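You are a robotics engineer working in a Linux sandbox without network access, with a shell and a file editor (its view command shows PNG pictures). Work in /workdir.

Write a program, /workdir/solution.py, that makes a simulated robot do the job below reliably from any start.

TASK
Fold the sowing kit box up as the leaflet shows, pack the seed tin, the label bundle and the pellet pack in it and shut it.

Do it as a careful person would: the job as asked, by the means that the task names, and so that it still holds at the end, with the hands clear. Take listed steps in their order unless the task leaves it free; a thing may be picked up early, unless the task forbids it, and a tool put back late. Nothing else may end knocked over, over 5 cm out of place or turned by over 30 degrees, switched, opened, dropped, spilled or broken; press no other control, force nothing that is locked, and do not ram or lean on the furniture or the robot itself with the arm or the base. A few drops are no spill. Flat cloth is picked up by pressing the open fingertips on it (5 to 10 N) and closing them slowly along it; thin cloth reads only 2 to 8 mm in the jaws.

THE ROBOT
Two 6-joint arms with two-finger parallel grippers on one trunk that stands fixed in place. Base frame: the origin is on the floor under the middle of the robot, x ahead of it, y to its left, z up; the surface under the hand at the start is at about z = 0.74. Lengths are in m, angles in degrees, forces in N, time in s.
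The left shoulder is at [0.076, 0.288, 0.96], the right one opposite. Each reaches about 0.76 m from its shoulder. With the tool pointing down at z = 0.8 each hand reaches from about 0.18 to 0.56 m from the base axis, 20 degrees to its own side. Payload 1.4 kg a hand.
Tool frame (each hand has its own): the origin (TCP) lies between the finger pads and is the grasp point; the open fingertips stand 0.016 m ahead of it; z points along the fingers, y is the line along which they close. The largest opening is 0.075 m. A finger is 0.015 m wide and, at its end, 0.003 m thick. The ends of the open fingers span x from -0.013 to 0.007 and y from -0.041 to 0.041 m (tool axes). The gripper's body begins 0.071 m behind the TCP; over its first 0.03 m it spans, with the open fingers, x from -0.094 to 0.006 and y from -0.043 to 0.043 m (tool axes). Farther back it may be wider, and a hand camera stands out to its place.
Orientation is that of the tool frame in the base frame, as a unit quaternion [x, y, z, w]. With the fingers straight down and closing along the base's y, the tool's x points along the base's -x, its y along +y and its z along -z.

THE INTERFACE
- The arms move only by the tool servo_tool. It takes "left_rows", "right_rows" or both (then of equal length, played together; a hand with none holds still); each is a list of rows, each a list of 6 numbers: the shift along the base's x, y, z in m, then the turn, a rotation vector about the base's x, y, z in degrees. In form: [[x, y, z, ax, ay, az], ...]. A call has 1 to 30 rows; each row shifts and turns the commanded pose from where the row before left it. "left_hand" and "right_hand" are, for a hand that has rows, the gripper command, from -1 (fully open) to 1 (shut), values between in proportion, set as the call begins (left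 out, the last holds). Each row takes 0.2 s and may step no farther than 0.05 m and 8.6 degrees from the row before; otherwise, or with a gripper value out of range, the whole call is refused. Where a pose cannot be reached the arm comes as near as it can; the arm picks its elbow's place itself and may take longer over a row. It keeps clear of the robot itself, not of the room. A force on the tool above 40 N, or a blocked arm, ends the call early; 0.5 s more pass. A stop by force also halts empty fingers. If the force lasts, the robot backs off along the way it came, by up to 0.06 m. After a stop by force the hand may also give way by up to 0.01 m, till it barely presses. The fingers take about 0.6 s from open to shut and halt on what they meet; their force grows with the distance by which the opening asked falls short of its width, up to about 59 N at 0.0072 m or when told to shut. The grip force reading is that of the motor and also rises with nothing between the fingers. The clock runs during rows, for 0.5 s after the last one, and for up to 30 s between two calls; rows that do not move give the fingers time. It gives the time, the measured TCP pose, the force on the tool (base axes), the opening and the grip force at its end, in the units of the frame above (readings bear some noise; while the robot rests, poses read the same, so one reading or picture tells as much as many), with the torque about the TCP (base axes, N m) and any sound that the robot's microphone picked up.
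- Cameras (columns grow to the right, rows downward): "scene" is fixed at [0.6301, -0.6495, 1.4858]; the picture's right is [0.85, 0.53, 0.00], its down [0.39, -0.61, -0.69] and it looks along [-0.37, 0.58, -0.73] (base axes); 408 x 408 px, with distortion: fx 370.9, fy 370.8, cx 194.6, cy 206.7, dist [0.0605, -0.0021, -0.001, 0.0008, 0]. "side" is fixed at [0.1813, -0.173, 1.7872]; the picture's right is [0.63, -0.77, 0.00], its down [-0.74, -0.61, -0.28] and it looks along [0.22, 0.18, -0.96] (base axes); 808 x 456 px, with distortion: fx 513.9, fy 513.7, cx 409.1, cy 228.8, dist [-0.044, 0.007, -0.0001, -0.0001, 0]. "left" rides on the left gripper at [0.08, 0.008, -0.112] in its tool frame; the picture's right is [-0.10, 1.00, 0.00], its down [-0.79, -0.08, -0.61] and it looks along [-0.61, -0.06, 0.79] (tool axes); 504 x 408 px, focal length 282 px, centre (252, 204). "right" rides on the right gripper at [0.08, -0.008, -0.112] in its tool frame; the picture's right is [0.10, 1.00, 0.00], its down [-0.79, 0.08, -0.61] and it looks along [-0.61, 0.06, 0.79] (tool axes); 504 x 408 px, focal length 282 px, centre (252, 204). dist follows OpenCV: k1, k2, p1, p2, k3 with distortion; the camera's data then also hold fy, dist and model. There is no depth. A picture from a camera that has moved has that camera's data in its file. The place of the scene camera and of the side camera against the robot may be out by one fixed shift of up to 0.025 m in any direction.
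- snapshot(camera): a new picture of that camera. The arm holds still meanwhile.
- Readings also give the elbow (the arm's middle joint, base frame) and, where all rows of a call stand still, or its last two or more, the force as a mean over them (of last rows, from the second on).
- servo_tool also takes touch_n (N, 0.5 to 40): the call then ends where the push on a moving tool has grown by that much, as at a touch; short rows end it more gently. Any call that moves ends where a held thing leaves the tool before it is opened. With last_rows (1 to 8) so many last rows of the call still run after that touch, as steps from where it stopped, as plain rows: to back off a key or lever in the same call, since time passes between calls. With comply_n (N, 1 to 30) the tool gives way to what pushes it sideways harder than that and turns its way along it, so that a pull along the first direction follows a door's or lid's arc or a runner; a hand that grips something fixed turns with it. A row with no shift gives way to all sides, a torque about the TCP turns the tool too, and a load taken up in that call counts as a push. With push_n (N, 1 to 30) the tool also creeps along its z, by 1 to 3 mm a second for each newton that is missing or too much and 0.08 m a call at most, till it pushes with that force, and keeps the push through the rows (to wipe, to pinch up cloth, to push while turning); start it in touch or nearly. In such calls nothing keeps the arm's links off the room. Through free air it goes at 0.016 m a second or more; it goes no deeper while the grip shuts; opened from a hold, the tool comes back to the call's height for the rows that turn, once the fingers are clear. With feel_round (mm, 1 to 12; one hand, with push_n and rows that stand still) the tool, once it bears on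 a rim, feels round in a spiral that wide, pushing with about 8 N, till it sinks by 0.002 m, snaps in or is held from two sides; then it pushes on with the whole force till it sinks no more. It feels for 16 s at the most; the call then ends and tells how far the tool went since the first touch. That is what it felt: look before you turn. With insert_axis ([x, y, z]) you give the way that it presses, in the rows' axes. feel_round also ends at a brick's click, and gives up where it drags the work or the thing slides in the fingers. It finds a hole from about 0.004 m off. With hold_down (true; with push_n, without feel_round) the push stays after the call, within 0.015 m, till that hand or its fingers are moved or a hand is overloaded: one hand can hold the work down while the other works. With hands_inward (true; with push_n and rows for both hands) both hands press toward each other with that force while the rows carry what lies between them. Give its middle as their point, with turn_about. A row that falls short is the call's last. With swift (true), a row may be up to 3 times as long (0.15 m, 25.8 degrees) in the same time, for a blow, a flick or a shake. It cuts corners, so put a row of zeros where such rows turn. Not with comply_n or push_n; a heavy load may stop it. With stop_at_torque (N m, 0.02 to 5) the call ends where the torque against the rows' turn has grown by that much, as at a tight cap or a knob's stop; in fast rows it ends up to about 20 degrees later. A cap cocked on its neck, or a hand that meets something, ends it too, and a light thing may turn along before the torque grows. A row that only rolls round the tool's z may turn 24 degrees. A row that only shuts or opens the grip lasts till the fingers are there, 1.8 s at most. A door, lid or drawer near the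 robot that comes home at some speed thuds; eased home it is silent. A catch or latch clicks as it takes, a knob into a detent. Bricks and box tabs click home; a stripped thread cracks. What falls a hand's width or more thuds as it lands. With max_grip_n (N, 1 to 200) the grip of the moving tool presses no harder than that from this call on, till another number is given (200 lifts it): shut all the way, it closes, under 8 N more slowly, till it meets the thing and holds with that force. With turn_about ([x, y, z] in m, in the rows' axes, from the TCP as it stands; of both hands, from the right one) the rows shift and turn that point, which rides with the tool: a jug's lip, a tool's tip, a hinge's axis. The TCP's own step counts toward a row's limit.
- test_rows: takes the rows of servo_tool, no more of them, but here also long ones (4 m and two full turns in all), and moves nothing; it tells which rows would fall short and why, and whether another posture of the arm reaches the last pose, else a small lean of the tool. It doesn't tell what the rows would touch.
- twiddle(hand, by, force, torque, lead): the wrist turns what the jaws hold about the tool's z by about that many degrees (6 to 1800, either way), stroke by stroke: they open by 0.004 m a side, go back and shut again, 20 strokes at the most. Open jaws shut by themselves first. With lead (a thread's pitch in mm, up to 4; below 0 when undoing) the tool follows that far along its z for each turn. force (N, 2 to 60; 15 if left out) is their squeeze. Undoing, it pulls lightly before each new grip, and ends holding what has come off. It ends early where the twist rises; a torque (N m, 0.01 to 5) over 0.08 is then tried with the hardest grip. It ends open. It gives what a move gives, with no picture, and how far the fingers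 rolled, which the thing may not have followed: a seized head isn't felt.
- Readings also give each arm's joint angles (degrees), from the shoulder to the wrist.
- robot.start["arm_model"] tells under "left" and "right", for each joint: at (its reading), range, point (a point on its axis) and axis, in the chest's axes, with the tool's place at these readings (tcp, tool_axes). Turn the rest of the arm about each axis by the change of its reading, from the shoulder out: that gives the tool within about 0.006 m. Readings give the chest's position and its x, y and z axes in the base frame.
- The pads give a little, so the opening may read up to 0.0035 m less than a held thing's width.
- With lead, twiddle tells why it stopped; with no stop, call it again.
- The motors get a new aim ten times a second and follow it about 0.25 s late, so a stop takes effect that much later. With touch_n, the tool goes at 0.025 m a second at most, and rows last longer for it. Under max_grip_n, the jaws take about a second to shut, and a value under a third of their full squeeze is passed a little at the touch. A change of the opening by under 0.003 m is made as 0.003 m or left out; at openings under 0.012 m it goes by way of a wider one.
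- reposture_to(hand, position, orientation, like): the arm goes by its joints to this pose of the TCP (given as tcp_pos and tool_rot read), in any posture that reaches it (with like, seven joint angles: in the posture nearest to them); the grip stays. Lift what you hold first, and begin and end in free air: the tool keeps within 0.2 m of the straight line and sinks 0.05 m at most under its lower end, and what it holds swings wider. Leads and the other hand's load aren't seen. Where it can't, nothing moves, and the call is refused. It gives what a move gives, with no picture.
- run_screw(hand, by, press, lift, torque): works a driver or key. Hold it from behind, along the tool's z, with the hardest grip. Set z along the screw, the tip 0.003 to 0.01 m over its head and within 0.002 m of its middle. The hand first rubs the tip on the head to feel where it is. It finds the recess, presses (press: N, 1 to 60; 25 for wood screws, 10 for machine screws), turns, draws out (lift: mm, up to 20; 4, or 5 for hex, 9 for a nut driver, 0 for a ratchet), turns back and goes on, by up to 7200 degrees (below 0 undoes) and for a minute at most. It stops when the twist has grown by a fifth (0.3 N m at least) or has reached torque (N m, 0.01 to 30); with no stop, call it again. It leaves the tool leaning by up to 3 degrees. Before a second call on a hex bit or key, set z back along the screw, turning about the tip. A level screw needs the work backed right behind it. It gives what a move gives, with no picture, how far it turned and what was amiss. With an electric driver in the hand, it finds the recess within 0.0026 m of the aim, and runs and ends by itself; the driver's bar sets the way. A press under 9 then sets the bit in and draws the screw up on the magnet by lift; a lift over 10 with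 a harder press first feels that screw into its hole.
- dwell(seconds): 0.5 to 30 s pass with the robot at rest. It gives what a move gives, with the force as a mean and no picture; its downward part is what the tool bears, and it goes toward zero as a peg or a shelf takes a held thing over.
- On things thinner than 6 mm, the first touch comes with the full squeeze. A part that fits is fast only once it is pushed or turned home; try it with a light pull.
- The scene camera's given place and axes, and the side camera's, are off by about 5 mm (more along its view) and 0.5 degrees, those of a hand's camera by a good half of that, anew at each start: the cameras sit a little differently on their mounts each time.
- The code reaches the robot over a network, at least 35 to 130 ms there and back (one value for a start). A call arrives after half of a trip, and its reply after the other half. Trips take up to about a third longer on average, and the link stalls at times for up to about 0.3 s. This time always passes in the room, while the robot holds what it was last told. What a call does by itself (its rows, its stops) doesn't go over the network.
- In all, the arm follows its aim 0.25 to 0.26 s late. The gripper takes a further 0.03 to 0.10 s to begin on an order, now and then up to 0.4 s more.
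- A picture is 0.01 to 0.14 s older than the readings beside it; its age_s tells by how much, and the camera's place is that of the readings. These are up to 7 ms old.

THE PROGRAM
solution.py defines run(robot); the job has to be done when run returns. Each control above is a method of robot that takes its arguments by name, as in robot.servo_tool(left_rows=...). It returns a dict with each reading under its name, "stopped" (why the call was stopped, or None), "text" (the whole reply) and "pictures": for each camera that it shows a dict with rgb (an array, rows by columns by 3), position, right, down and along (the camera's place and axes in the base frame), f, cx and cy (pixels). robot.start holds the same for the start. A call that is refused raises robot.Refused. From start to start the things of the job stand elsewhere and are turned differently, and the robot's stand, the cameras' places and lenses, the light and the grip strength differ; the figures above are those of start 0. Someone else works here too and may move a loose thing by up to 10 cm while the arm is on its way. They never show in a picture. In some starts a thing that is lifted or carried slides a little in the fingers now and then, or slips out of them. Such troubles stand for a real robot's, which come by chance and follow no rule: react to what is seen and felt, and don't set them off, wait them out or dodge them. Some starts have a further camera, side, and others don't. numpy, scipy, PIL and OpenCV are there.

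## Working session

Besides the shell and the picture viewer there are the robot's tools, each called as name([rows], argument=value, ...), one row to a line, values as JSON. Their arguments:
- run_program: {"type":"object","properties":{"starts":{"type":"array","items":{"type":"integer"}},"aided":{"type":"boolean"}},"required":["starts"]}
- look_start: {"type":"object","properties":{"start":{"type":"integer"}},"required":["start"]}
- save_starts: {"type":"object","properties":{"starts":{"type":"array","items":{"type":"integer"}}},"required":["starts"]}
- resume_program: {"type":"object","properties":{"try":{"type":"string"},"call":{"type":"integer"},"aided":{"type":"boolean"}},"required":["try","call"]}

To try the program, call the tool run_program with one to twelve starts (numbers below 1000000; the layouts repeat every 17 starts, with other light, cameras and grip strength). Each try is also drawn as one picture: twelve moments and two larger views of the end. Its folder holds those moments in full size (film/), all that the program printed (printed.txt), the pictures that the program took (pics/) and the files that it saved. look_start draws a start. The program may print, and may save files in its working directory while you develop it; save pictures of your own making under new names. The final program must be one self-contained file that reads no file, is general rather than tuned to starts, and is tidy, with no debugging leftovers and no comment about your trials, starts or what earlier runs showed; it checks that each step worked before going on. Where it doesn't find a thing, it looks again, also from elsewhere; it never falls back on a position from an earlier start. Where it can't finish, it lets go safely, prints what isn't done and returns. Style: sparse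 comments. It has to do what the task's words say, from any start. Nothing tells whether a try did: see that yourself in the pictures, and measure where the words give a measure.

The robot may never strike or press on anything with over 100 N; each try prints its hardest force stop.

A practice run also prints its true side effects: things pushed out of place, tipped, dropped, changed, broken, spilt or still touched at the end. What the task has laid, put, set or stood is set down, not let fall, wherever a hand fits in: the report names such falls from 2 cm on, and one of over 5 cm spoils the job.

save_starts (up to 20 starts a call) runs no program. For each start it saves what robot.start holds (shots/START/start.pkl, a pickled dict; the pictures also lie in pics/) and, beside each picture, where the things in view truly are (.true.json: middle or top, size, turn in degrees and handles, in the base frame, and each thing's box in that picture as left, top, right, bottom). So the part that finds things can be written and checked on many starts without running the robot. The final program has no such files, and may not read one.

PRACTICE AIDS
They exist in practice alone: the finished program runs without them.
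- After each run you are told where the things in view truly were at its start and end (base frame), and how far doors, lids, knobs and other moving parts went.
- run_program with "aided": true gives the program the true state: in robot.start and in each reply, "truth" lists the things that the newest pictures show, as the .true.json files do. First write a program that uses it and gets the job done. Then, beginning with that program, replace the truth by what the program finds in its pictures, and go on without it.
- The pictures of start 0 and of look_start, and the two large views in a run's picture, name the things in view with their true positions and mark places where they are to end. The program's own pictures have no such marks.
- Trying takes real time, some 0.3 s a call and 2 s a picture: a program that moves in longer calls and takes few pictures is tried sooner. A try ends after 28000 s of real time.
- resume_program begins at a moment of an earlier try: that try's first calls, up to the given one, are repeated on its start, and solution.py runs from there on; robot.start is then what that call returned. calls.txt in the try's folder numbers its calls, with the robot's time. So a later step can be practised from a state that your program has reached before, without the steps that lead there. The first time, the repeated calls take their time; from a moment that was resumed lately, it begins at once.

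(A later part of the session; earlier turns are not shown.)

```bash
cd /workdir && sed -n 200,400p src/f_two.py && cat src/g_lid.py
```

```text
        slope = wrap(np.degrees(np.arctan2(radial[:, 2], radial @ self.box.axes @ out)) - 90) + 90
        bites = np.minimum(bites, np.where(slope < 90, (edges[:, 2] - TABLE - 0.004) / cosd(rolls), 1))
        down = np.where((slope > 90 + rolls)[:, None], radial, rot(self.box.hinge(name)[1], rolls) @ EZ)
        return edges - bites[:, None] * down, np.c_[0 * widths, widths / 2, 0 * widths + TIP], edges, radial

    def wall_path(self, name, angles, spot, last_roll):
        states = [self.box.bent({name: a}) for a in angles]
        rolls, widths = np.interp(angles, (50, 130), (-10, last_roll)), np.interp(angles, (45, 90), (0.05, 0.02))
        places, points, edges, radial = self.edge_path(name, states, spot, rolls, widths, np.interp(angles, (80, 130), (0.015, 0.008)))
        forces = vec(*[0.8 * self.pushing(s, [name], p) for s, p in zip(states, edges)])
        return states, places, rolls, points, widths, forces - np.interp(angles, (20, 55), (4.5, 0))[:, None] * radial

    def fold_over(self, name, bend, spots, holds):
        """Bends a flap whose edge is off the table right over, so that it springs back to upright."""
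        arms, out = self.arms, PANELS[name][2]
        works = []
        for spot, last_roll in itertools.product(spots, (-25, -10, 10)):
            path = self.wall_path(name, np.linspace(self.box.angles[name], bend, 7), spot, last_roll)
            found = self.astride_works(out, *path, self.box.flat() + [name], 0.05 * abs(last_roll + 10) + 40 * abs(spot - spots[0]))
            works += [(*w[:6], (*w[6], spot, last_roll)) for w in found]
        (hand, flip, lean, q, spot, last_roll), stance, _ = self.pair(works, holds, path[0], 16, path[5][1], 'the ' + name)
        say(name, hand, flip, lean, spot, last_roll, 'hold', stance[0], fmt(self.box.local(stance[1]) * 1e3), fmt(-stance[2][:, 2] @ self.box.axes, 2))
        self.take_hold(stance, hand, q, 0.04)
        angles = np.linspace(self.box.angles[name], bend, 61)
        states, places, rolls, points, widths, forces = self.wall_path(name, angles, spot, last_roll)
        R, point = self.astride_tool(out, rolls, points, flip, lean)
        self.come_to(hand, places[0] + 0.01 * self.box.axes @ out, R[0], point[0], widths[0])
        at = self.follow(hand, places, R, point, forces, widths, limit=27)
        back = np.flatnonzero((angles > min(rest_after(angles[at]) - 15, angles[at] - 8)) & (angles <= angles[at]))[::-4]
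        self.leave(hand, places[back], R[back], point[back], 0.04)
        self.box = self.box.bent({name: max(rest_after(angles[at]), self.box.angles[name])})

    def come_to(self, hand, place, R, point, width):
        self.travel(hand, solve(hand, place + self.slid() + 0.06 * EZ, R, point), width)
        self.arms.settle(hand, place + self.slid(), R, point, 0.003)

    def leave(self, hand, places, R, point, width=None):
        path = [solve(hand, p + self.slid(), r, c) for p, r, c in zip(places, R, point)]
        self.bear(hand, path + [solve(hand, places[-1] + self.slid() + 0.055 * EZ, R[-1], point[-1])], np.zeros(3), width, step=0.02)

    def front(self, wall, over):
        top = np.interp(over, (0, 120, 180), (0, 25, 65))
        return self.box.but(front_wall=wall, wall_top=top, inner_wall=over - top)

    def raise_front(self, holds):
        arms, angles = self.arms, self.box.angles
        first, begun = angles['front wall'], angles['wall top'] + angles['inner wall']
        wall = np.linspace(first, 92, 61)
        states = [self.front(a, np.interp(a, (first, first + 12, 92), (begun, max(begun, 42), max(begun, 58)))) for a in wall]
        rolls, widths = 0 * wall - 25, 0 * wall + 0.04
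        places, points, edges, _ = self.edge_path('inner wall', states, 0, rolls, widths, np.interp(wall, (40, 70), (0.026, 0.018)))
        forces = vec(*[0.8 * self.pushing(s, FRONT, p) for s, p in zip(states, edges)])
        path = [a[::10] for a in (states, places, rolls, points, widths, forces)]
        (hand, flip, lean, q), stance, _ = self.pair(self.astride_works(-EY, *path, FRONT), holds, path[0], 14, forces[30], 'the front wall')
        say('front', hand, flip, lean, 'hold', stance[0], fmt(self.box.local(stance[1]) * 1e3), fmt(-stance[2][:, 2] @ self.box.axes, 2))
        self.take_hold(stance, hand, q, 0.04)
        R, point = self.astride_tool(-EY, rolls, points, flip, lean)
        self.come_to(hand, places[0] - 0.012 * self.box.axes[:, 1], R[0], point[0], 0.04)
        at = self.follow(hand, places, R, point, forces, widths, limit=9, stride=0.012)
        back = np.arange(at, min(at - 1, 14), -4)
        self.leave(hand, places[back], R[back], point[back])
        self.box = self.front(rest_after(wall[at]), 25)

    def roll_path(self):
        """The inner fingertip bears on the inner wall while the outer finger comes to back the front wall."""
        angles = self.box.angles
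        first, begun = angles['front wall'], angles['wall top'] + angles['inner wall']
        hooked = begun > 70
        wall = np.r_[np.linspace(first, 91, 30), np.full(41, 91)]
        over = np.r_[np.interp(range(30), (18, 29), (begun, max(begun, 50))), np.linspace(max(begun, 50), 180, 42)[1:]]
        rolls = np.interp(over, (100, 150, 180), (-25, 0, 8))
        states = [self.front(a, b) for a, b in zip(wall, over)]
        frames = [s.frames() for s in states]
        hover = np.interp(wall, (80, 91), (0.006 * hooked, 0))
        places = vec(*[f['inner wall'][0] @ (0, y, -h) + f['inner wall'][1] for f, h, y in zip(frames, hover, np.interp(over, (90, 150), (-0.165, -0.17)))])
        outside = vec(*[np.linspace((0, -0.08, 0), (0, -0.1255, 0), 46) @ f['front wall'][0].T + f['front wall'][1] for f in frames])
        spans = (outside - places[:, None]) @ self.box.axes @ astride(-EY, rolls, 0, 1)
        widths = np.where(spans[..., 2] < 0.003, spans[..., 1], 0).max(1)
        widths = widths if hooked else np.maximum(widths, np.interp(over, (90, 135), (0.056, 0.025), right=0))
        forces = vec(*[0.8 * self.pushing(s, FRONT[int(a > 85):], p) for s, a, p in zip(states, wall, places)])
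        if hooked:
            forces[:30] = np.linspace(1, 4, 30)[:, None] * self.box.axes[:, 1]
        backed = np.clip((over - 110) / 25, 0, 1)[:, None]
        points = np.c_[0 * widths, -widths / 2 - np.interp(over, (60, 120), (0.003, 0)), 0 * widths + TIP]
        return states, places, rolls, points, widths, forces * (1 - backed) - 4 * backed * EZ

    def roll_front(self, holds):
        """Rolls the wall over the ears and rocks it, lightly held, till its tabs drop into their slots."""
        arms = self.arms
        states, places, rolls, points, widths, forces = whole = self.roll_path()
        path = [a[::10] for a in whole]
        works = [(w[0], 4 * w[1], *w[2:]) for w in self.astride_works(-EY, *path, FRONT + ['left front ear', 'right front ear', 'base'])]
        (hand, flip, lean, q), stance, total = self.pair(works, holds, path[0], 14, path[5][3], 'the front wall')
        say('roll', round(total, 1), hand, flip, lean, 'hold', stance[0], fmt(self.box.local(stance[1]) * 1e3), fmt(-stance[2][:, 2] @ self.box.axes, 2))
        self.take_hold(stance, hand, q, 0.04)
        R, point = self.astride_tool(-EY, rolls, points, flip, lean)
        self.come_to(hand, places[0] - 0.014 * self.box.axes[:, 1] + 0.004 * EZ, R[0], point[0], widths[0])
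        self.follow(hand, places, R, point, forces, widths, limit=20, max_grip_n=22)

    def lift_edge(self, name, spots):
        """One fingertip pins the card beside a crease while the other catches the flap's edge and rolls it up."""
        arms, box = self.arms, self.box
        _, crease, out, _ = PANELS[name]
        inset = 0.0035 if name == 'inner wall' else 0.009
        width, span = reach_of(name) + inset + 0.011, reach_of(name) * cosd(box.angles[name]) + inset
        parked = {h: arm_spheres(OTHER[h], PARK[OTHER[h]], WIDE) for h in HANDS}

        def pad(R, flip, opening, share=1.0):
            return vec(low_corner(R), -flip * (opening / 2 + 0.001) * (2 * share - 1), TIP)

        options = []
        for hand, flip, lean, spot, top in itertools.product(HANDS, (1, -1), range(-30, 31, 10), spots, (55, 48, 42)):
            place = box.world(crease + spot * np.cross(out, EZ) - inset * out + CARD / 2 * EZ)
            R = box.axes @ astride(out, np.linspace(-3, top, 4), lean, flip)
            point = pad(R[0], flip, width)
            q, margin = ik(hand, place - R @ point, R)
            if margin.min() > 2:
                aims = pressing(hand, place, R, point, 20)
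                margin = min(margin.min(), joint_room(aims).min() + 3, 500 * trunk_gap(arm_spheres(hand, aims, WIDE)).min())
                weak = max(19 - most_press(hand, q[0], point), 0)
                cost = 0.25 * abs(lean) + 30 * abs(spot - spots[0]) + 1.5 * weak + (55 - top) ** 2 / 30
                keywords = dict(width=width, slabs=box.slabs(box.flat() + [name]), other=parked[hand])
                options.append((cost, hand, q, margin, keywords, (hand, flip, lean, top, place)))
        hand, flip, lean, top, place = self.choose(options, 'the ' + name)
        say('lift', name, hand, flip, lean, top, fmt(box.local(place) * 1e3))
        axis, flat = box.hinge(name)[1], box.angles[name] < 5
        R = box.axes @ astride(out, -2.6 if flat else 2, lean, flip)

        def at(place, roll, opening, press, share=1.0):
            axes, point = rot(axis, roll) @ R, pad(R, flip, opening, share)
            return pressing(hand, place + axes @ (point - pad(R, flip, opening)), axes, point, press)

        def anchor():
            return arms.point(hand, pad(R, flip, arms.width(hand)))

        self.let_go()
        self.park(OTHER[hand])
        self.travel(hand, at(place + 0.06 * EZ, 0, width, 0), width)
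        lead = arms.settle(hand, place + 0.008 * EZ, R, pad(R, flip, width))
        arms.move(hand, at(place + lead, 0, width, 2), step=0.004)
        arms.move(hand, at(np.r_[anchor()[:2], place[2]], 0, width, 19, 0.6 if flat else 1), step=0.012)
        arms.move(hand, at(anchor(), 0, span, 19, 0.75 if flat else 1), 0, step=0.002, max_grip_n=16)
        held = arms.jaws(hand, 0, 16, wait=2)
        say('  shut', round(held * 1e3, 1), 'expected', round(span * 1e3, 1))
        place, rolls = anchor(), np.linspace(0, top + 3, 20)
        if held > 0.02:
            arms.move(hand, [at(place, a, held - 0.007 * a / top, 19) for a in rolls[1:]])
        roll = rolls[-1] * (held > 0.02)
        arms.move(hand, at(anchor(), roll, width, 5), width, step=0.003, max_grip_n=200)
        place = anchor() - 0.004 * box.axes @ out
        arms.move(hand, [at(place + h * EZ, roll * share, width, 0) for h, share in ((0.006, 1), (0.012, 0.6), (0.03, 0.2), (0.07, 0))])

    def drags(self, hand, spots, states, press):
        """Ways to keep a fingertip on a spot of the card while the box moves through these states."""
        R, corner = UPRIGHT, LOWEST
        found = []
        for spot in spots:
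            keep, room, joints = np.arange(len(R)), np.full(len(R), 20.0), np.zeros((len(R), len(states), 6))
            for k, box in enumerate(states):
                axes = rot(EZ, box.yaw - states[0].yaw) @ R[keep]
                joints[keep, k], margin = ik(hand, box.world(vec(*spot, CARD)) - apply(axes, corner[keep]), axes)
                keep, margin = keep[margin > 6], margin[margin > 6]
                room[keep] = np.minimum.reduce([room[keep], margin - 3, self.rooms(hand, joints[keep, k], 0, raised([box]))])
                keep = keep[room[keep] > 2]
            found += [(worth(room[i]) - 8 * (1 + R[i, 2, 2]), joints[i], spot, R[i], corner[i]) for i in keep]
        return sorted(found, key=lambda f: -f[0])[:150]

    def shift(self, goal, spots, press=7):
        """Slides the box over the table under a fingertip of each hand."""
        arms, box = self.arms, self.box
        start = vec(box.x, box.y, box.yaw)
        way = vec(*(goal[:2] - start[:2]), wrap(goal[2] - box.yaw))
        count = int(max(np.linalg.norm(way[:2]) / 0.02, abs(way[2]) / 5)) + 3
        states = [Box(*(start + t * way), box.angles) for t in np.linspace(0, 1, count)]
        left, right = found = [self.drags(h, spots, [Box(*(start + t * way), box.angles) for t in (0, 0.33, 0.67, 1)], press) for h in HANDS]
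        if not left or not right:
            raise Trouble('no way to slide the box')
        spheres = [arm_spheres(h, vec(*[f[1] for f in fs]), 0) for h, fs in zip(HANDS, found)]
        gaps = np.min([sphere_gap(spheres[0][:, k], spheres[1][:, k]) for k in range(4)], axis=0)
        span = np.linalg.norm(vec(*[f[2] for f in left])[:, None] - vec(*[f[2] for f in right]), axis=-1)
        score = worth(500 * gaps - 8) + vec(*[f[0] for f in left])[:, None] + [f[0] for f in right] + 60 * np.minimum(span, 0.2)
        score[span < 0.09] = -np.inf
        if score.max() == -np.inf:
            raise Trouble('no way to slide the box')
        chosen = {h: fs[i][2:] for h, fs, i in zip(HANDS, found, np.unravel_index(np.argmax(score), score.shape))}
        say('shift', round(score.max(), 1), *[f'{h} {c[0]} {fmt(-c[1][:, 2], 2)}' for h, c in chosen.items()])
        self.let_go()
        for hand in HANDS:
            self.park(hand)
        local = {}
        for hand, (spot, R, corner) in chosen.items():
            self.hold(hand, box.world(vec(*spot, CARD)), R, corner, press)
            local[hand] = np.r_[box.local(self.held_at)[:2], CARD]
        lead = {h: np.zeros(3) for h in HANDS}
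        for state in states[1:] + states[-1:] * 2:
            turn = rot(EZ, state.yaw - box.yaw)
            arms.run({h: [solve(h, state.world(local[h]) + lead[h], turn @ R, corner, -press * EZ)] for h, (_, R, corner) in chosen.items()}, step=0.015)
            for hand, (_, _, corner) in chosen.items():
                lead[hand] = np.clip(lead[hand] + 0.5 * (state.world(local[hand]) - arms.point(hand, corner)) * (1, 1, 0), -0.04, 0.04)
        self.box, self.holder = states[-1], None
        places = {h: np.r_[arms.point(h, corner)[:2], TABLE + CARD] for h, (_, _, corner) in chosen.items()}
        arms.run({h: [solve(h, places[h] + z * EZ, turn @ R, corner) for z in (0, 0.02, 0.07)] for h, (_, R, corner) in chosen.items()}, step=0.02)

    def nose_works(self, outward, places, forces, states, skip, tilts, hands=HANDS):
        """The ways to lead shut fingers along places with the hand leant outward."""
        swing, tilt, spin = grid((-30, -15, 0, 15, 30), tilts, range(0, 360, 30))
        R, works = self.box.axes @ leaning(outward + swing, tilt, spin), []
        for hand in hands:
            q, margin = ik(hand, places[:, None] - R @ NOSE, R)
            for i in np.flatnonzero(margin.min(0) > 4):
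                aims = solve(hand, places, R[i], NOSE, forces)
                room = min(min(self.rooms(hand, a, 0, s.slabs(skip)) for a, s in zip(q[:, i], states)), margin[:, i].min(), joint_room(aims).min() + 4, 20)
                cost = 0.1 * abs(swing[i]) + 0.3 * abs(tilt[i] - tilts[0]) + 5 * max(-R[i, 2, 0], 0)
                works.append((room, cost, hand, q[:, i], aims, 0, (hand, R[i], q[:, i])))
        return works

    def on_panel(self, states, name, ys):
        return vec(*[s.frames()[name][0] @ (0, y, 0) + s.frames()[name][1] for s, y in zip(states, ys)])

    def push_lid(self, states, places, forces, holds):
        path = [a[::10] for a in (places, forces, states)]
        works = self.nose_works(90, *path, ['back wall', 'lid', 'lid flap'], (58, 50, 66))
        (hand, R, q), stance, score = self.pair(works, holds, path[2], 12, forces[-1], 'the lid')
        say('lid', round(score, 1), hand, fmt(-R[:, 2] @ self.box.axes, 2), fmt(R[:, 0] @ self.box.axes, 2), 'hold', stance[0], fmt(self.box.local(stance[1]) * 1e3), fmt(-stance[2][:, 2] @ self.box.axes, 2))
        self.take_hold(stance, hand, q, 0)
        behind = self.box.axes[:, 1]
        clear = max(behind @ (self.on_panel(states[:1], 'lid flap', [0.31])[0] - places[0]), 0) + 0.008
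        self.travel(hand, solve(hand, places[0] + clear * behind + 0.04 * EZ, R, NOSE), 0)
        self.arms.move(hand, solve(hand, places[0] + clear * behind, R, NOSE), step=0.02)
        self.arms.settle(hand, places[0] + 0.01 * behind, R, NOSE, 0.003)
        axes, points = np.tile(R, (len(places), 1, 1)), np.tile(NOSE, (len(places), 1))
        self.follow(hand, places[:61], axes, points, forces, limit=10, stride=0.025)
        at = self.follow(hand, places[60:], axes, points, forces[60:], limit=11, stride=0.009)
        return hand, R, at

    def lift_lid(self, holds):
        """Carries the lid up by its flap, so that it stays off the table."""
        arms, angles = self.arms, self.box.angles
        total = np.linspace(angles['back wall'] + angles['lid'], 63, 61)
        states = [self.box.but(back_wall=0.53 * a, lid=0.47 * a) for a in total]
        places = self.on_panel(states, 'lid flap', 0 * total + 0.286)
        rolls, widths = np.minimum(angles['lid flap'] - 88 + total, 18), 0 * total + 0.003
        points, forces = np.tile(TIP * EZ, (61, 1)), np.c_[0 * total, -sind(total), cosd(total)] @ self.box.axes.T
        path = [a[::10] for a in (states, places, rolls, points, widths + 0.02, forces)]
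        (hand, flip, lean, q), stance, score = self.pair(self.astride_works(EY, *path, ['lid', 'lid flap']), holds, path[0], 10, forces[30], 'the lid')
        say('lid', round(score, 1), hand, flip, lean, 'hold', stance[0], fmt(self.box.local(stance[1]) * 1e3), fmt(-stance[2][:, 2] @ self.box.axes, 2))
        self.take_hold(stance, hand, q, 0.03)
        R, point = self.astride_tool(EY, rolls, points, flip, lean)
        self.travel(hand, solve(hand, places[0] - 0.07 * R[0][:, 2], R[0], point[0]), 0.03)
        arms.settle(hand, places[0], R[0], point[0], 0.003)
        say('jaws', arms.jaws(hand, 0, 14))
        at = self.follow(hand, places, R, point, forces, limit=9, stride=0.03)
        back = np.arange(at, min(at - 1, 13), -6)
        self.bear(hand, [solve(hand, places[k], R[k], point[k]) for k in back], np.zeros(3), step=0.025)
        arms.jaws(hand, 0.04)
        k = back[-1]
        arms.move(hand, solve(hand, places[k] - 0.07 * R[k][:, 2], R[k], point[k]))

    def raise_back(self, holds):
        """Gets under the lid, goes down it to its crease and pushes the back wall up against the ears."""
        angles, t = self.box.angles, np.linspace(0, 3, 91)
        wall = np.interp(t, (0, 1, 1.5, 2, 3), (angles['back wall'], 26, 10, 6, 93))
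        lid = np.interp(t, (0, 1, 1.5, 2, 2.4), (angles['lid'], 44, 60, 57, 29))
        states = [self.box.but(back_wall=a, lid=b) for a, b in zip(wall, lid)]
        places = self.on_panel(states, 'lid', np.interp(t, (1, 2), (0.25, 0.1275))) - np.interp(t, (0, 0.5), (0.012, 0))[:, None] * EZ
        places[60:] = self.on_panel(states[60:], 'back wall', np.interp(wall[60:], (6, 40, 70), (0.127, 0.124, 0.117)))
        places[:, 2] = np.maximum(places[:, 2], TABLE + 0.005)
        forces = vec(*[0.8 * self.pushing(s, ['back wall' if k >= 60 else 'lid'], p) for k, (s, p) in enumerate(zip(states, places))])
        forces[45:60] = np.linspace(forces[45], forces[60], 15)
        forces[57:72] -= 2.5 * self.box.axes[:, 1]
        hand, R, at = self.push_lid(states, places, forces, holds)
        back = vec(*[self.box.world((0, y, z)) for y, z in ((0.1, 0.04), (0.14, 0.035), (0.19, 0.06), (0.22, 0.1))])
        self.bear(hand, solve(hand, back, R, NOSE), np.zeros(3), step=0.025)

    def shut_lid(self):
        """One hand's open fingers hold the back wall up and the lid half down; the other tucks the flap in."""
        arms, box = self.arms, self.box
        angles, behind, width = box.angles, box.axes[:, 1], 0.048
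        t = np.linspace(0, 1, 41)
        wall, lid = np.interp(t, (0, 0.8), (angles['back wall'], 91)), np.interp(t, (0, 0.8, 1), (angles['lid'], max(angles['lid'], 46), 62))
        rising = [box.but(back_wall=a, lid=b) for a, b in zip(wall, lid)]
        places, rolls = self.on_panel(rising, 'lid', 0 * t + 0.164), np.interp(lid, (46, 62), (-57, -44))
        forces = np.interp(t, (0, 0.8), (1, 4.5))[:, None] * -behind - np.interp(t, (0.4, 1), (0, 2))[:, None] * EZ
        tucking = [box.but(back_wall=87, lid=a, lid_flap=b) for a, b in zip(64 + 6 * t, np.interp(t, (0, 1), (angles['lid flap'], 106)))]
        spots = self.on_panel(tucking, 'lid flap', 0 * t + 0.293) - 0.002 * vec(*[s.frames()['lid flap'][0][:, 2] for s in tucking])
        pushes = vec(*[0.8 * self.pushing(s, ['lid flap'], p) for s, p in zip(tucking, spots)])
        stop = box.world(vec(0, -0.08, 0.036))
        upper, lower = np.tile((0, -width / 2 - 0.0015, TIP), (41, 1)), vec(0, width / 2 + 0.0015, TIP)
        backs = self.astride_works(EY, *[a[::10] for a in (rising, places, rolls, upper, 0 * t + width, 2 * forces)], list(PANELS))
        fronts = self.nose_works(270, np.r_[[stop], spots[::10]], np.r_[[6 * behind], pushes[::10]], rising[:1] + tucking[::10], list(PANELS), (52, 45, 58))
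        options = [(worth(a[0]) + worth(b[0]) - a[1] - b[1], a[6], b[6]) for a in backs for b in fronts if a[2] != b[2]]
        score, (hand, flip, lean, _), (other, axes, _) = max(options, key=lambda o: o[0])
        say('shut', round(score, 1), hand, flip, lean, other, fmt(-axes[:, 2] @ box.axes, 2), fmt(axes[:, 0] @ box.axes, 2))
        R, point = self.astride_tool(EY, rolls, upper, flip, lean)
        self.let_go()
        self.travel(other, solve(other, stop - 0.03 * behind + 0.04 * EZ, axes, NOSE), 0)
        lead = arms.settle(other, stop - 0.006 * behind, axes, NOSE, 0.002)
        self.holder, self.held_at = (other, stop + lead, axes, NOSE, 0), stop
        self.travel(hand, solve(hand, places[0] + 0.08 * behind + 0.04 * EZ, R[0], point[0]), width)
        arms.move(hand, solve(hand, places[0] + 0.05 * behind, R[0], point[0]), step=0.02)
        arms.settle(hand, places[0] + 0.012 * behind, R[0], point[0], 0.002)
        self.follow(hand, places, R, point, forces, limit=11, stride=0.012, share=1.0)
        tool, tip = self.astride_tool(EY, rolls[-1], lower, flip, lean)
        place, shift = arms.point(hand, tip), self.slid()
        self.bear(hand, [solve(hand, place, tool, tip, -3 * EZ)], np.zeros(3))
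        yield
        start = spots[0] + 0.012 * EZ - 0.008 * behind
        arms.move(other, [solve(other, p + shift, axes, NOSE) for p in (stop - 0.04 * behind, start - 0.04 * behind)], step=0.02)
        self.holder, self.held_at = (hand, place, tool, tip, 3), place - shift
        arms.settle(other, start + self.slid(), axes, NOSE, 0.003)
        yield
        self.follow(other, spots, np.tile(axes, (41, 1, 1)), np.tile(NOSE, (41, 1)), pushes, limit=16, stride=0.009, share=1.0)
        yield
        here = arms.point(other, NOSE)
        lead = arms.aimed(other) - solve(other, here, axes, NOSE)

        def closing(roll, force):
            (tool, low), (_, high) = (self.astride_tool(EY, roll, p, flip, lean) for p in (lower, upper[0]))
            return solve(hand, place + tool @ (high - low), tool, high, force)

        for roll, press, sink in ((-38, 6, 0.007), (-32, 8, 0.014), (-27, 9, 0.021)):
            arms.run({hand: [closing(roll, -press * EZ - 4 * behind)], other: [solve(other, here - sink * EZ, axes, NOSE) + lead]}, step=0.008)
        yield
        here = arms.point(other, NOSE)
        top = box.world(vec(0, -0.05, 0.053)) + self.slid()
        arms.run({hand: [closing(-25, -9 * EZ - behind)], other: [solve(other, here + d, axes, NOSE) for d in (0 * EZ, -0.015 * behind + 0.003 * EZ, -0.02 * behind + 0.05 * EZ)]}, step=0.015)
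        yield
        arms.move(other, solve(other, top + 0.05 * EZ, axes, NOSE), step=0.015)
        for press in (1, 4, 8):
            arms.move(other, solve(other, top, axes, NOSE, -press * EZ), step=0.012)
        yield
        self.holder = None
        tool, tip = self.astride_tool(EY, -20, lower, flip, lean)
        arms.move(hand, [solve(hand, place + d, tool, tip) for d in (0 * EZ, 0.01 * behind + 0.01 * EZ, 0.02 * behind + 0.08 * EZ)])
        arms.move(other, [solve(other, top + z * EZ, axes, NOSE) for z in (0, 0.02, 0.08)], step=0.012)
```

```bash
cd /workdir && cat dev/shim.py dev/dry.py dev/plan.py dev/t8.py dev/t7.py dev/v0.py dev/feas.py; cat o oe
```

```text
import pickle
from PIL import Image
np.set_printoptions(precision=4, suppress=True, linewidth=170)
OFF0 = {'left': np.array([-0.6, -0.09, 0.01, -0.27, 2.12, -2.8]), 'right': np.array([0.29, 0.12, 0.14, 0.64, -1.96, -2.59])}
_f = None
MOCK = globals().get('MOCK', False)
STATE = pickle.loads(STATE_BYTES) if STATE_BYTES else None
def say(*a):
    global _f
    if _f is None: _f = open('out.txt', 'w')
    print(*a, file=_f, flush=True)
def fmt(v, n=1): return '[' + ' '.join(f'{x:.{n}f}' for x in v) + ']'
SHORT = {n: ''.join(w[0] for w in n.split()).upper() for n in PANELS}
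class Spy:
    def __init__(s, robot):
        s.robot = robot; s.start = robot.start; s.Refused = robot.Refused; s.n = 0; s.truth = {}; s.job = None; s.log = []; s.last = robot.start; s.verbose = True; s.note(robot.start); s.prev = ''
        s.aim = {h: (np.array(s.start[h + '_tcp_pos']), Rot.from_quat(s.start[h + '_tool_rot']).as_matrix()) for h in HANDS}; s.states = {}
        if STATE: s.n = STATE['n']; s.aim = dict(STATE['aim']); s.truth = {**STATE['truth'], **s.truth}
    def keep(s):
        if MOCK: return
        j = s.job
        s.states[s.n] = dict(n=s.n, aim=dict(s.aim), truth=dict(s.truth), holder=j and j.holder, held_at=getattr(j, 'held_at', None), reading={k: v for k, v in s.last.items() if k not in ('pictures', 'text', 'truth')}, offset=j and j.arms.offset)
        pickle.dump(s.states, open('states.pkl', 'wb'))
    def note(s, r):
        t = r.get('truth')
        if t: s.fresh = {x['name'].replace('sowing kit box ', ''): x for x in t}; s.truth.update(s.fresh)
    def box(s):
        b = s.truth['sowing kit box']; c = b['centre']
        A = [(PANELS[k][1][:2], np.array(s.fresh[k]['pivot'][:2]) - c[:2]) for k in ('left side', 'right side', 'back wall', 'front wall') if k in s.fresh]
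        y2 = np.degrees(np.arctan2(sum(a[0] * b[1] - a[1] * b[0] for a, b in A), sum(a @ b for a, b in A))) if A else b['yaw']
        return Box(c[0], c[1], b['yaw'] + 0.5 * np.clip(wrap(y2 - b['yaw']), -1, 1), {n: s.truth[n]['now'] if n in s.truth and n != 'base' else 0.0 for n in PANELS})
    def state(s):
        if 'sowing kit box' not in s.truth: return ''
        b = s.box(); t = s.truth['sowing kit box']['tilt']
        return f'box {b.x*1e3:.0f} {b.y*1e3:.0f} {b.yaw:.1f}' + (f' tilt{t}' if t else ''), {SHORT[n]: round(a) for n, a in b.angles.items()}
    def servo_tool(s, **k):
        r = s.robot.servo_tool(**k); s.n += 1; s.note(r); s.last = r
        for h in HANDS:
            if True:
                p, R = s.aim[h]
                for row in k.get(h + '_rows', []): p = p + row[:3]; R = Rot.from_rotvec(row[3:], degrees=True).as_matrix() @ R
                s.aim[h] = (np.array(r[h + '_tcp_pos']), Rot.from_quat(r[h + '_tool_rot']).as_matrix()) if r['stopped'] else (p, R)
        s.keep()
        odd = [f'{k}: {str(v)[:90]}' for k, v in r.items() if k not in s.start and 'joints allow' not in k and 'mean force' not in k and 'so far' not in k]
        if s.verbose or odd:
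            o = f'#{s.n}'; st = s.state()
            for h in HANDS:
                if h + '_rows' in k and s.job:
                    a = s.job.arms; a.reading = r; b = s.box() if st else s.job.box
                    o += f" {h[0].upper()}{fmt(b.local(a.point(h, NOSE)) * 1e3, 0) if b else ''} w{r[h + '_width'] * 1e3:.0f} f{fmt(-np.array(r[h + '_force']) @ (b.axes if b else np.eye(3)), 0)}"
            if st:
                if s.prev:
                    o += ' ' + ' '.join(f'{n}={a}' for n, a in st[1].items() if a != s.prev[1][n]) + (' ' + st[0] if st[0] != s.prev[0] else '')
                s.prev = st
            if any('would meet' in x for x in odd):
                a = s.job.arms; P = {}
                for h in HANDS:
                    p, R = a.aim[h]
                    for row in k.get(h + '_rows', []): p = p + row[:3]; R = Rot.from_rotvec(row[3:], degrees=True).as_matrix() @ R
                    P[h] = arm_spheres(h, ik(h, p, R)[0], a.width(h))
                odd.append(f'GAP {sphere_gap(*P.values()):.3f} trunk {min(trunk_gap(x) for x in P.values()):.3f}')
            say(o, *odd)
        return r
    def reposture_to(s, hand, position, orientation):
        r = s.robot.reposture_to(hand=hand, position=position, orientation=orientation); s.n += 1; s.note(r); s.last = r
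        s.aim[hand] = np.array(position), Rot.from_quat(orientation).as_matrix(); s.keep()
        say(f'#{s.n} reposture', hand, fmt((np.array(r[hand + '_tcp_pos']) - position) * 1e3), r['stopped']); return r
    def snapshot(s, camera):
        r = s.robot.snapshot(camera=camera); s.n += 1; s.note(r); s.keep(); return r
    def photo(s, camera, name):
        r = s.snapshot(camera); Image.fromarray(r['pictures'][camera]['rgb']).save(name + '.png')
        s.log.append((camera, name, {k: v for k, v in {**s.last, **r}.items() if k != 'text'})); pickle.dump(s.log, open('log.pkl', 'wb'))
    def __getattr__(s, k): return getattr(s.robot, k)
    def summary(s):
        st = s.state(); say('==', st[0], ' '.join(f'{n}={a}' for n, a in st[1].items() if a))
def aided_job(robot, **known):
    spy = Spy(robot)
    for n in PANELS:
        k = SHORT[n]
        if k in known and n not in spy.truth: spy.truth[n] = {'now': known[k]}
    spy = spy; job = Job(spy); spy.job = job; job.arms.offset = {h: OFF0[h].copy() for h in HANDS}
    def see():
        if MOCK and job.box: return
        spy.snapshot('side'); job.box = spy.box(); spy.summary()
    job.leaflet = Leaflet(vec(0.616, -0.056, TABLE), vec(0.530, 0.362, TABLE))
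    def look(names=()):
        if MOCK:
            for n in names: job.box.angles[n] = job.box.angles[n] * 3 + 5 if job.box.angles[n] < 25 else 90
            return
        spy.snapshot('side'); b = spy.box(); job.box.angles.update({n: b.angles[n] for n in names}); spy.summary()
    job.look = look
    if STATE: job.arms.aim = dict(STATE['aim']); job.holder = STATE['holder']; job.held_at = STATE['held_at']
    job.see = see; see()
    return spy, job
import sys,pickle,json,glob,os
import numpy as np
from scipy.spatial.transform import Rotation as Rot
src=open('/workdir/solution.py').read()
s=int(sys.argv[1]) if len(sys.argv)>1 else 0
seen=set()
class Mock:
    class Refused(Exception): pass
    def __init__(m):
        m.start=pickle.load(open(f'/workdir/shots/{s}/start.pkl','rb'));th={}
        for f in glob.glob(f'/workdir/shots/{s}/pics/*.true.json'):
            for t in json.load(open(f))['things']: th[t['name']]=t
        if G['STATE']: m.start.update(G['STATE']['reading']);th={('sowing kit box '+k if k in G['PANELS'] else k):v for k,v in G['STATE']['truth'].items()}
        m.start['truth']=list(th.values());m.r={k:v for k,v in m.start.items()};m.n=0
        m.aim={h:(np.array(m.r[h+'_tcp_pos']),Rot.from_quat(m.r[h+'_tool_rot']).as_matrix()) for h in('left','right')}
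        if G['STATE']: m.aim=dict(G['STATE']['aim'])
    def servo_tool(m,**k):
        m.n+=1;r=dict(m.r)
        for h in('left','right'):
            if h+'_rows' not in k: continue
            if h+'_hand' in k: r[h+'_width']=max((1-k[h+'_hand'])/2*0.075,0.0) if k[h+'_hand']<1 or k.get('max_grip_n',200)==200 else 0.003
            p,R=m.aim[h]
            for row in k[h+'_rows']:
                assert np.linalg.norm(row[:3])<=0.05 and np.linalg.norm(row[3:])<=8.6
                p=p+row[:3];R=Rot.from_rotvec(row[3:],degrees=True).as_matrix()@R
                q,mg=G['ik'](h,p,R)
                if mg<0 and (m.n,h) not in seen: seen.add((m.n,h));print('row out of reach, call',m.n,h,np.round(q),round(mg,1))
            m.aim[h]=p,R;off=G['OFF0'][h] if 'OFF0' in G else 0;qa=q+off;qt=qa.copy()
            tips=np.array([[0.0015,sg*(r[h+'_width']/2+0.001),0.016] for sg in(1,-1)]);F=np.zeros(2)
            for it in range(200):
                pp,RR=G['fk'](h,qt);z=(pp+tips@RR.T)[:,2]
                if it==0 and z.min()>0.743: break
                F=np.maximum(F+(0.743-z)*60,0)
                qt=0.5*qt+0.5*(qa+np.degrees(sum(G['jacobian'](h,qt,t)[:,2]*f for t,f in zip(tips,F))/G['STIFFNESS']))
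            pp,RR=G['fk'](h,qt-off);r[h+'_tcp_pos']=list(pp);r[h+'_tool_rot']=list(Rot.from_matrix(RR).as_quat());r[h+'_force']=[0,0,F.sum()]
            r[h+'_grip_force']=10
        m.r=r;return r
    def reposture_to(m,hand,position,orientation):
        m.aim[hand]=np.array(position),Rot.from_quat(orientation).as_matrix();return m.servo_tool(**{hand+'_rows':[[0]*6]})
    def snapshot(m,camera): m.n+=1;return {'stopped':None,'pictures':{camera:m.start['pictures'][camera]},'truth':m.start['truth']}
    def dwell(m,seconds): m.n+=1;return m.r
os.makedirs('/tmp/dry',exist_ok=True);os.chdir('/tmp/dry')
G={'__name__':'sol','MOCK':True};exec(compile(src,'solution.py','exec'),G);m=Mock();G['run'](m);print('dry ok, calls',m.n)
"""Offline planning helpers: exec the sources with a fake robot."""
import glob,pickle,sys,time
import numpy as np
G={'__name__':'sol','MOCK':True,'STATE_BYTES':None}
src=''.join(open(f).read() for f in sorted(glob.glob('/workdir/src/*.py')))+open('/workdir/dev/shim.py').read()
exec(compile(src,'src','exec'),G);globals().update({k:v for k,v in G.items() if not k.startswith('__')})
LOG=[]
G['say']=lambda *a:LOG.append(' '.join(map(str,a)))
class Planned(Exception): pass
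def planner(box,leaflet=((0.616,-0.056),(0.530,0.362))):
    class R: start=pickle.load(open('/workdir/shots/0/start.pkl','rb'))
    job=Job(R());job.box=box;job.leaflet=Leaflet(vec(*leaflet[0],TABLE),vec(*leaflet[1],TABLE))
    def stop(*a,**k): raise Planned
    job.take_hold=job.let_go=stop
    pair=job.pair
    def spy(*a,**k):
        r=pair(*a,**k);LOG.append(f'score {r[2]:.1f}');return r
    job.pair=spy
    return job
def attempt(box,fn,*a,**k):
    LOG.clear();job=planner(box,**k);t=time.time()
    try: getattr(job,fn)(*a)
    except Planned: pass
    except Trouble as e: LOG.append('NO')
    return ' '.join(LOG)+f' ({time.time()-t:.1f}s)'
TRAY=dict(left_side=89,right_side=89,left_front_ear=90,right_front_ear=90,left_back_ear=85,right_back_ear=85,front_wall=90,wall_top=88,inner_wall=92)
def why(box,fn,*a):
    job=planner(box)
    def pair(works,spots,states,press,push,what):
        for w in sorted(works,key=lambda w:w[1]-worth(w[0]))[:8]: print('  work room %.1f cost %.1f'%w[:2],[x for x in w[6] if np.ndim(x)==0])
        for h in HANDS:
            f=job.stances(h,spots,states,press);print('  stances',h,len(f),[(round(x[0],1),fmt(box.local(x[2][1])*1e3,0),fmt(-x[2][2][:,2]@box.axes,2)) for x in f[:3]])
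            ws=sorted([w for w in works if w[2]!=h],key=lambda w:w[1]-worth(w[0]))[:4]
            for w in ws:
                if f:
                    g=sphere_gap(arm_spheres(w[2],w[3],w[5])[:,None],arm_spheres(h,vec(*[x[1] for x in f]),0)[None]);i=np.argmax(g.min(0));print('     gaps',fmt(g[:,i]*1e3,0))
        raise Planned
    job.pair=pair
    try: getattr(job,fn)(*a)
    except Planned: pass
def run(robot):
    spy,job=aided_job(robot)
    self=job;arms=job.arms;hand='right'
    def tell(w):
        for c in ('side','right','scene'):
            spy.snapshot(c)
            if 'wall top' in spy.fresh and 'inner wall' in spy.fresh: break
        else: w+=' STALE'
        a={n:spy.truth[n]['now'] for n in FRONT}
        b=job.box.bent(a);R,t=b.frames()['inner wall']
        say(w,c,fmt(a.values()),'tab',fmt(b.local(R@vec(0,-0.1808,0.0015)+t)*1e3,2))
    p,R=arms.pose(hand);here=arms.point(hand,NOSE)
    self.leave(hand,here[None]+0.02*EZ,R[None],NOSE[None])
    self.let_go();self.park('left');tell('free')
    box=job.box
    place=box.world(vec(0,-0.072,0.052));opts=[]
    for h in HANDS:
        for az,tilt,spin in zip(*grid(range(0,360,45),(0,10,20),(90,270))):
            R=box.axes@leaning(az,tilt,spin)
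            q,m=ik(h,place-R@NOSE,R)
            opts.append((0.3*tilt+max(25-most_press(h,q,NOSE),0),h,q,m,dict(width=0,box=box,skip=FRONT+['left front ear','right front ear']),(h,R)))
    h,R=self.choose(opts,'top');say(h,fmt(-R[:,2]@box.axes,2),fmt(R[:,0]@box.axes,2))
    self.park(OTHER[h])
    self.hold(h,place,R,NOSE,6);tell('6')
    for f in (10,15,20,26):
        arms.move(h, pressing(h, self.holder[1], R, NOSE, f), step=0.012);tell(str(f))
    self.let_go();self.park(h);tell('free');robot.dwell(seconds=10);spy.n+=1;tell('later')
def run(robot):
    spy,job=aided_job(robot);arms=job.arms;spy.verbose=False
    name='left side';out=-EX;hand='right'
    stance=[f for f in job.stances('left',[(0.02,0.02)],[job.box],20) if (-f[2][2][:,2]@job.box.axes)[1]>0.45][0][2]
    job.hold(*stance);first=True
    for flip,lean,roll,w,F,down in ((1,10,-6,.06,8,4),(1,10,-6,.06,8,4),(1,0,-4,.075,8,4),(1,0,-4,.075,8,9),(1,0,-4,.075,5,9),(1,0,-4,.075,11,9),(1,0,-15,.03,8,9),(1,-10,-4,.075,8,9)):
        job.box=box=spy.box();job.held_at=arms.point('left',stance[3]);outward=box.axes@out
        R,point=job.astride_tool(out,roll,vec(0,w/2,TIP),flip,lean)
        edge=box.world(vec(-0.1303,-0.02,0));start=edge+0.008*outward
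        if first: job.travel(hand,solve(hand,start+0.06*EZ,R,point),w);first=False
        job.bear(hand,[solve(hand,start+0.02*EZ,R,point)],np.zeros(3),w)
        start=start+arms.settle(hand,start+0.006*EZ,R,point,0.002)
        job.bear(hand,[solve(hand,start,R,point,-down*EZ)],np.zeros(3),step=0.006)
        def st():
            p,Rm=arms.pose(hand);l=box.local(p+Rm@point)*1e3
            return f"({l[0]:.1f},{l[2]:.1f} r{rotvec(Rm@R.T)@np.cross(outward,EZ)+roll:.1f} LS{spy.box().angles[name]:.1f})"
        o=st();place=np.r_[edge[:2],arms.point(hand,point)[2]];push=-F*outward
        job.bear(hand,[solve(hand,place,R,point,push-down*EZ-outward)],push,step=0.008);o+=st()
        place=arms.point(hand,point)
        for f,h in ((-2,0),(0,0),(1,0.002),(2,0.005),(2.5,0.009),(3,0.012)):
            job.bear(hand,[solve(hand,place+h*EZ,R,point,push+f*EZ)],push,step=0.008);o+=st()
            if (place-arms.point(hand,point))@outward>0.012 and not MOCK: break
        say(flip,lean,roll,w,F,down,o)
        job.bear(hand,[solve(hand,arms.point(hand,point)+0.003*EZ,R,point),solve(hand,start+0.02*EZ,R,point)],np.zeros(3),step=0.015)
    spy.summary()
import sys;sys.path.insert(0,'dev')
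from plan import *
import json
from PIL import Image
st=pickle.load(open('shots/0/start.pkl','rb'))
class R: start=st
L={n:(c,r['pictures'][c]) for c,n,r in pickle.load(open('runs/003_start0/log.pkl','rb')) if c in HANDS}
bp=json.load(open('dev/poses.json'))[0];print(bp)
for names in (['l01','r00','l09','l10','l11','r02','r03','r04'],['l02','r01','l06','l08','l12','r05','r07','r03'],[n for n in L if n not in('l13','l14','r06')]):
    eyes=Eyes(Arms(R()));t=time.time()
    V=[View(*L[n],eyes.mounts[L[n][0]],0.075) for n in names]
    for h in HANDS: eyes.sight_fingers([v for v in V if v.hand==h])
    for v in V: eyes.place(v)
    print(eyes.rig[6:12],eyes.rig[18:])
    box,sc=eyes.locate(V[:2],Box(0.42,0.2,0),(0.15,0.24),180,0.02);print(box.x,box.y,box.yaw,sc,time.time()-t)
    box=eyes.calibrate(V,box);print(box.x,box.y,box.yaw,time.time()-t);print(eyes.rig.reshape(2,12).round(2));print(np.sqrt(np.diag(np.linalg.inv(eyes.certainty))).round(2))
    print([(len(m),round(np.median(m),2),round(np.median(abs(m)),2)) for m in (v.rims(box,PANELS,3)[2] for v in V)][:8])
    for h in HANDS:
        q=solve(h,vec(0.4,0,0.745),DOWN,NOSE);print(h,(fk(h,q+eyes.arms.offset[h]-OFF0[h])[0]-fk(h,q)[0])*1e3)
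v=V[0];Image.fromarray(np.hstack([(x.card*120+128).astype('u1') for x in V[1:4]])).save('pics/m.png')
def draw(v,box,names=PANELS,k=1):
    im=np.clip(v.rgb*55,0,255).astype('u1');im=cv2.resize(im,None,fx=k,fy=k,interpolation=cv2.INTER_CUBIC)
    p,uv,n,o,outer=v.edges(box,names)
    for a,b in zip(uv,outer): cv2.circle(im,tuple((a*k*16-8).astype(int)),12,(255,0,0) if b else (0,255,0),-1,cv2.LINE_AA,4)
    return im
W=[V[names.index(n)] for n in ('l11','l12','r00')]
Image.fromarray(np.vstack([np.hstack([np.dstack([(x.card*120+128).astype('u1')]*3) for x in W]),np.hstack([draw(x,box) for x in W])])).save('pics/m.png')
import collections
D=collections.defaultdict(list)
for v in V:
    p,sl,m,o=v.rims(box,PANELS,3);l=box.local(p)
    for a,s,mm,oo in zip(l,sl,m,o):
        pts,out=MARKS[oo][:2];k=np.argmin(np.linalg.norm(pts[:,:2]-a[:2],axis=1));d=box.axes@out[k]
        D[oo,int(np.round(np.degrees(np.arctan2(out[k,1],out[k,0])))),a[2]>0.001].append(mm/(s@d)*1e3)
for k in sorted(D):
    if len(D[k])>14: print(k[0],k[1],'top' if k[2] else 'bot',len(D[k]),round(np.median(D[k]),2),end=' | ')
import sys;sys.path.insert(0,'dev')
from plan import *
import re
def S(s):
    m=re.search(r'score (-?[\d.]+)',s); return ' NO' if 'NO' in s else (f'{float(m.group(1)):3.0f}' if m else s.split('lift')[-1].split()[-5][:1]+''.join(s.split()[-6:-4]))
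def ops(b):
    sides=b.but(left_side=88,right_side=88,inner_wall=16,left_front_ear=-22,left_back_ear=-22,right_front_ear=-22,right_back_ear=-22)
    ears=sides.but(left_front_ear=80,right_front_ear=80,left_back_ear=80,right_back_ear=80)
    tray=b.but(**TRAY);inner=[(0,0.04),(0.03,0.04),(-0.03,0.04),(0,0.1)];H=[(0,-0.015),(0,-0.03),(0,0),(0.02,-0.02),(-0.02,-0.02)]
    o={}
    for n,s in (('left',-1),('right',1)):
        o['l'+n[0]]=b,'lift_edge',n+' side',[0,0.03,-0.03]
        o['S'+n[0]]=b.bent({n+' side':18,'right side':88} if s<0 else {n+' side':18,'left side':88}),'fold_over',n+' side',168,[0,0.03,-0.03],[(s*x,y) for y in (0.03,-0.03,0.06,-0.06,0.1,-0.1) for x in (-0.01,-0.04)]
    o['li']=sides.but(inner_wall=0),'lift_edge','inner wall',[0,0.02,-0.02]
    for n in ('left','right'):
        o['F'+n[0]]=sides,'fold_ear',n+' front ear',155,[(0,0.06),(0,0.1),(0,0.15),(0,0.2)]
        o['B'+n[0]]=sides,'fold_ear',n+' back ear',155,[(0,-0.1),(0,-0.15)]
        o['r'+n[0]]=ears.bent({n+' side':78}),'right_side',n+' side',inner+[(0,0.15),(0,-0.1)]
    o['up']=ears,'raise_front',inner
    o['ro']=ears.but(front_wall=45,wall_top=5,inner_wall=22),'roll_front',inner
    for n,s in (('left',-1),('right',1)):
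        o['w'+n[0]]=tray,'lift_edge',n+' lid wing',[-s*0.013,s*0.012]
        o['W'+n[0]]=tray.bent({n+' lid wing':18}),'fold_over',n+' lid wing',176,[-s*0.013,s*0.012],[(s*x,y) for y in (0.135,0.16,0.11) for x in (-0.06,-0.035,0)]
    o['lf']=tray,'lift_edge','lid flap',[0,0.02,-0.02]
    wings=tray.but(left_lid_wing=100,right_lid_wing=100)
    o['FL']=wings.but(lid_flap=18),'fold_over','lid flap',120,[0,0.03,-0.03],[(0,0.14),(0,0.16),(0,0.11)]
    o['li2']=wings.but(lid_flap=60),'lift_lid',H
    o['rb']=wings.but(lid_flap=60,back_wall=7,lid=14),'raise_back',H
    return o
def row(pose,keys=None,leaflet=((0.75,0.0),(0.75,0.42))):
    out=[]
    for k,(b,fn,*a) in ops(Box(*pose)).items():
        if keys and k not in keys: continue
        s=attempt(b,fn,*a,leaflet=leaflet)
        m=re.search(r'score (-?[\d.]+)',s);w=re.search(r'lift .* (left|right) (-?1) (-?\d+) (\d+)',s)
        out.append(k+':'+('--' if 'NO' in s else f'{float(m.group(1)):.0f}' if m else f'{w.group(1)[0]}{w.group(3)}/{w.group(4)}'))
    return ' '.join(out)
if __name__=='__main__':
    import cProfile,pstats
    p=cProfile.Profile();p.enable();print(row((0.4,0.09,10)));p.disable();pstats.Stats(p).sort_stats('tottime').print_stats(8)
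#!/bin/bash
cat $(ls -d /workdir/runs/* | tail -1)/out.txt
#!/bin/bash
# log (latest, or of run $1) with the err lines joined to their calls
cat $(ls -d /workdir/runs/$1* | tail -1)/out.txt | python3 -c "
import sys,re
out=[]
for l in sys.stdin:
    l=l.rstrip()
    if l.startswith('      err') and out: out[-1]+=' |'+re.sub(r'slid \[-?0 -?0 0\] ','',l[5:]).replace('-0.0','0').replace('.0 ',' ')
    else: out.append(l)
print('\n'.join(re.sub(r'-0\b(?!\.)','0',l)[:230] for l in out))"
```

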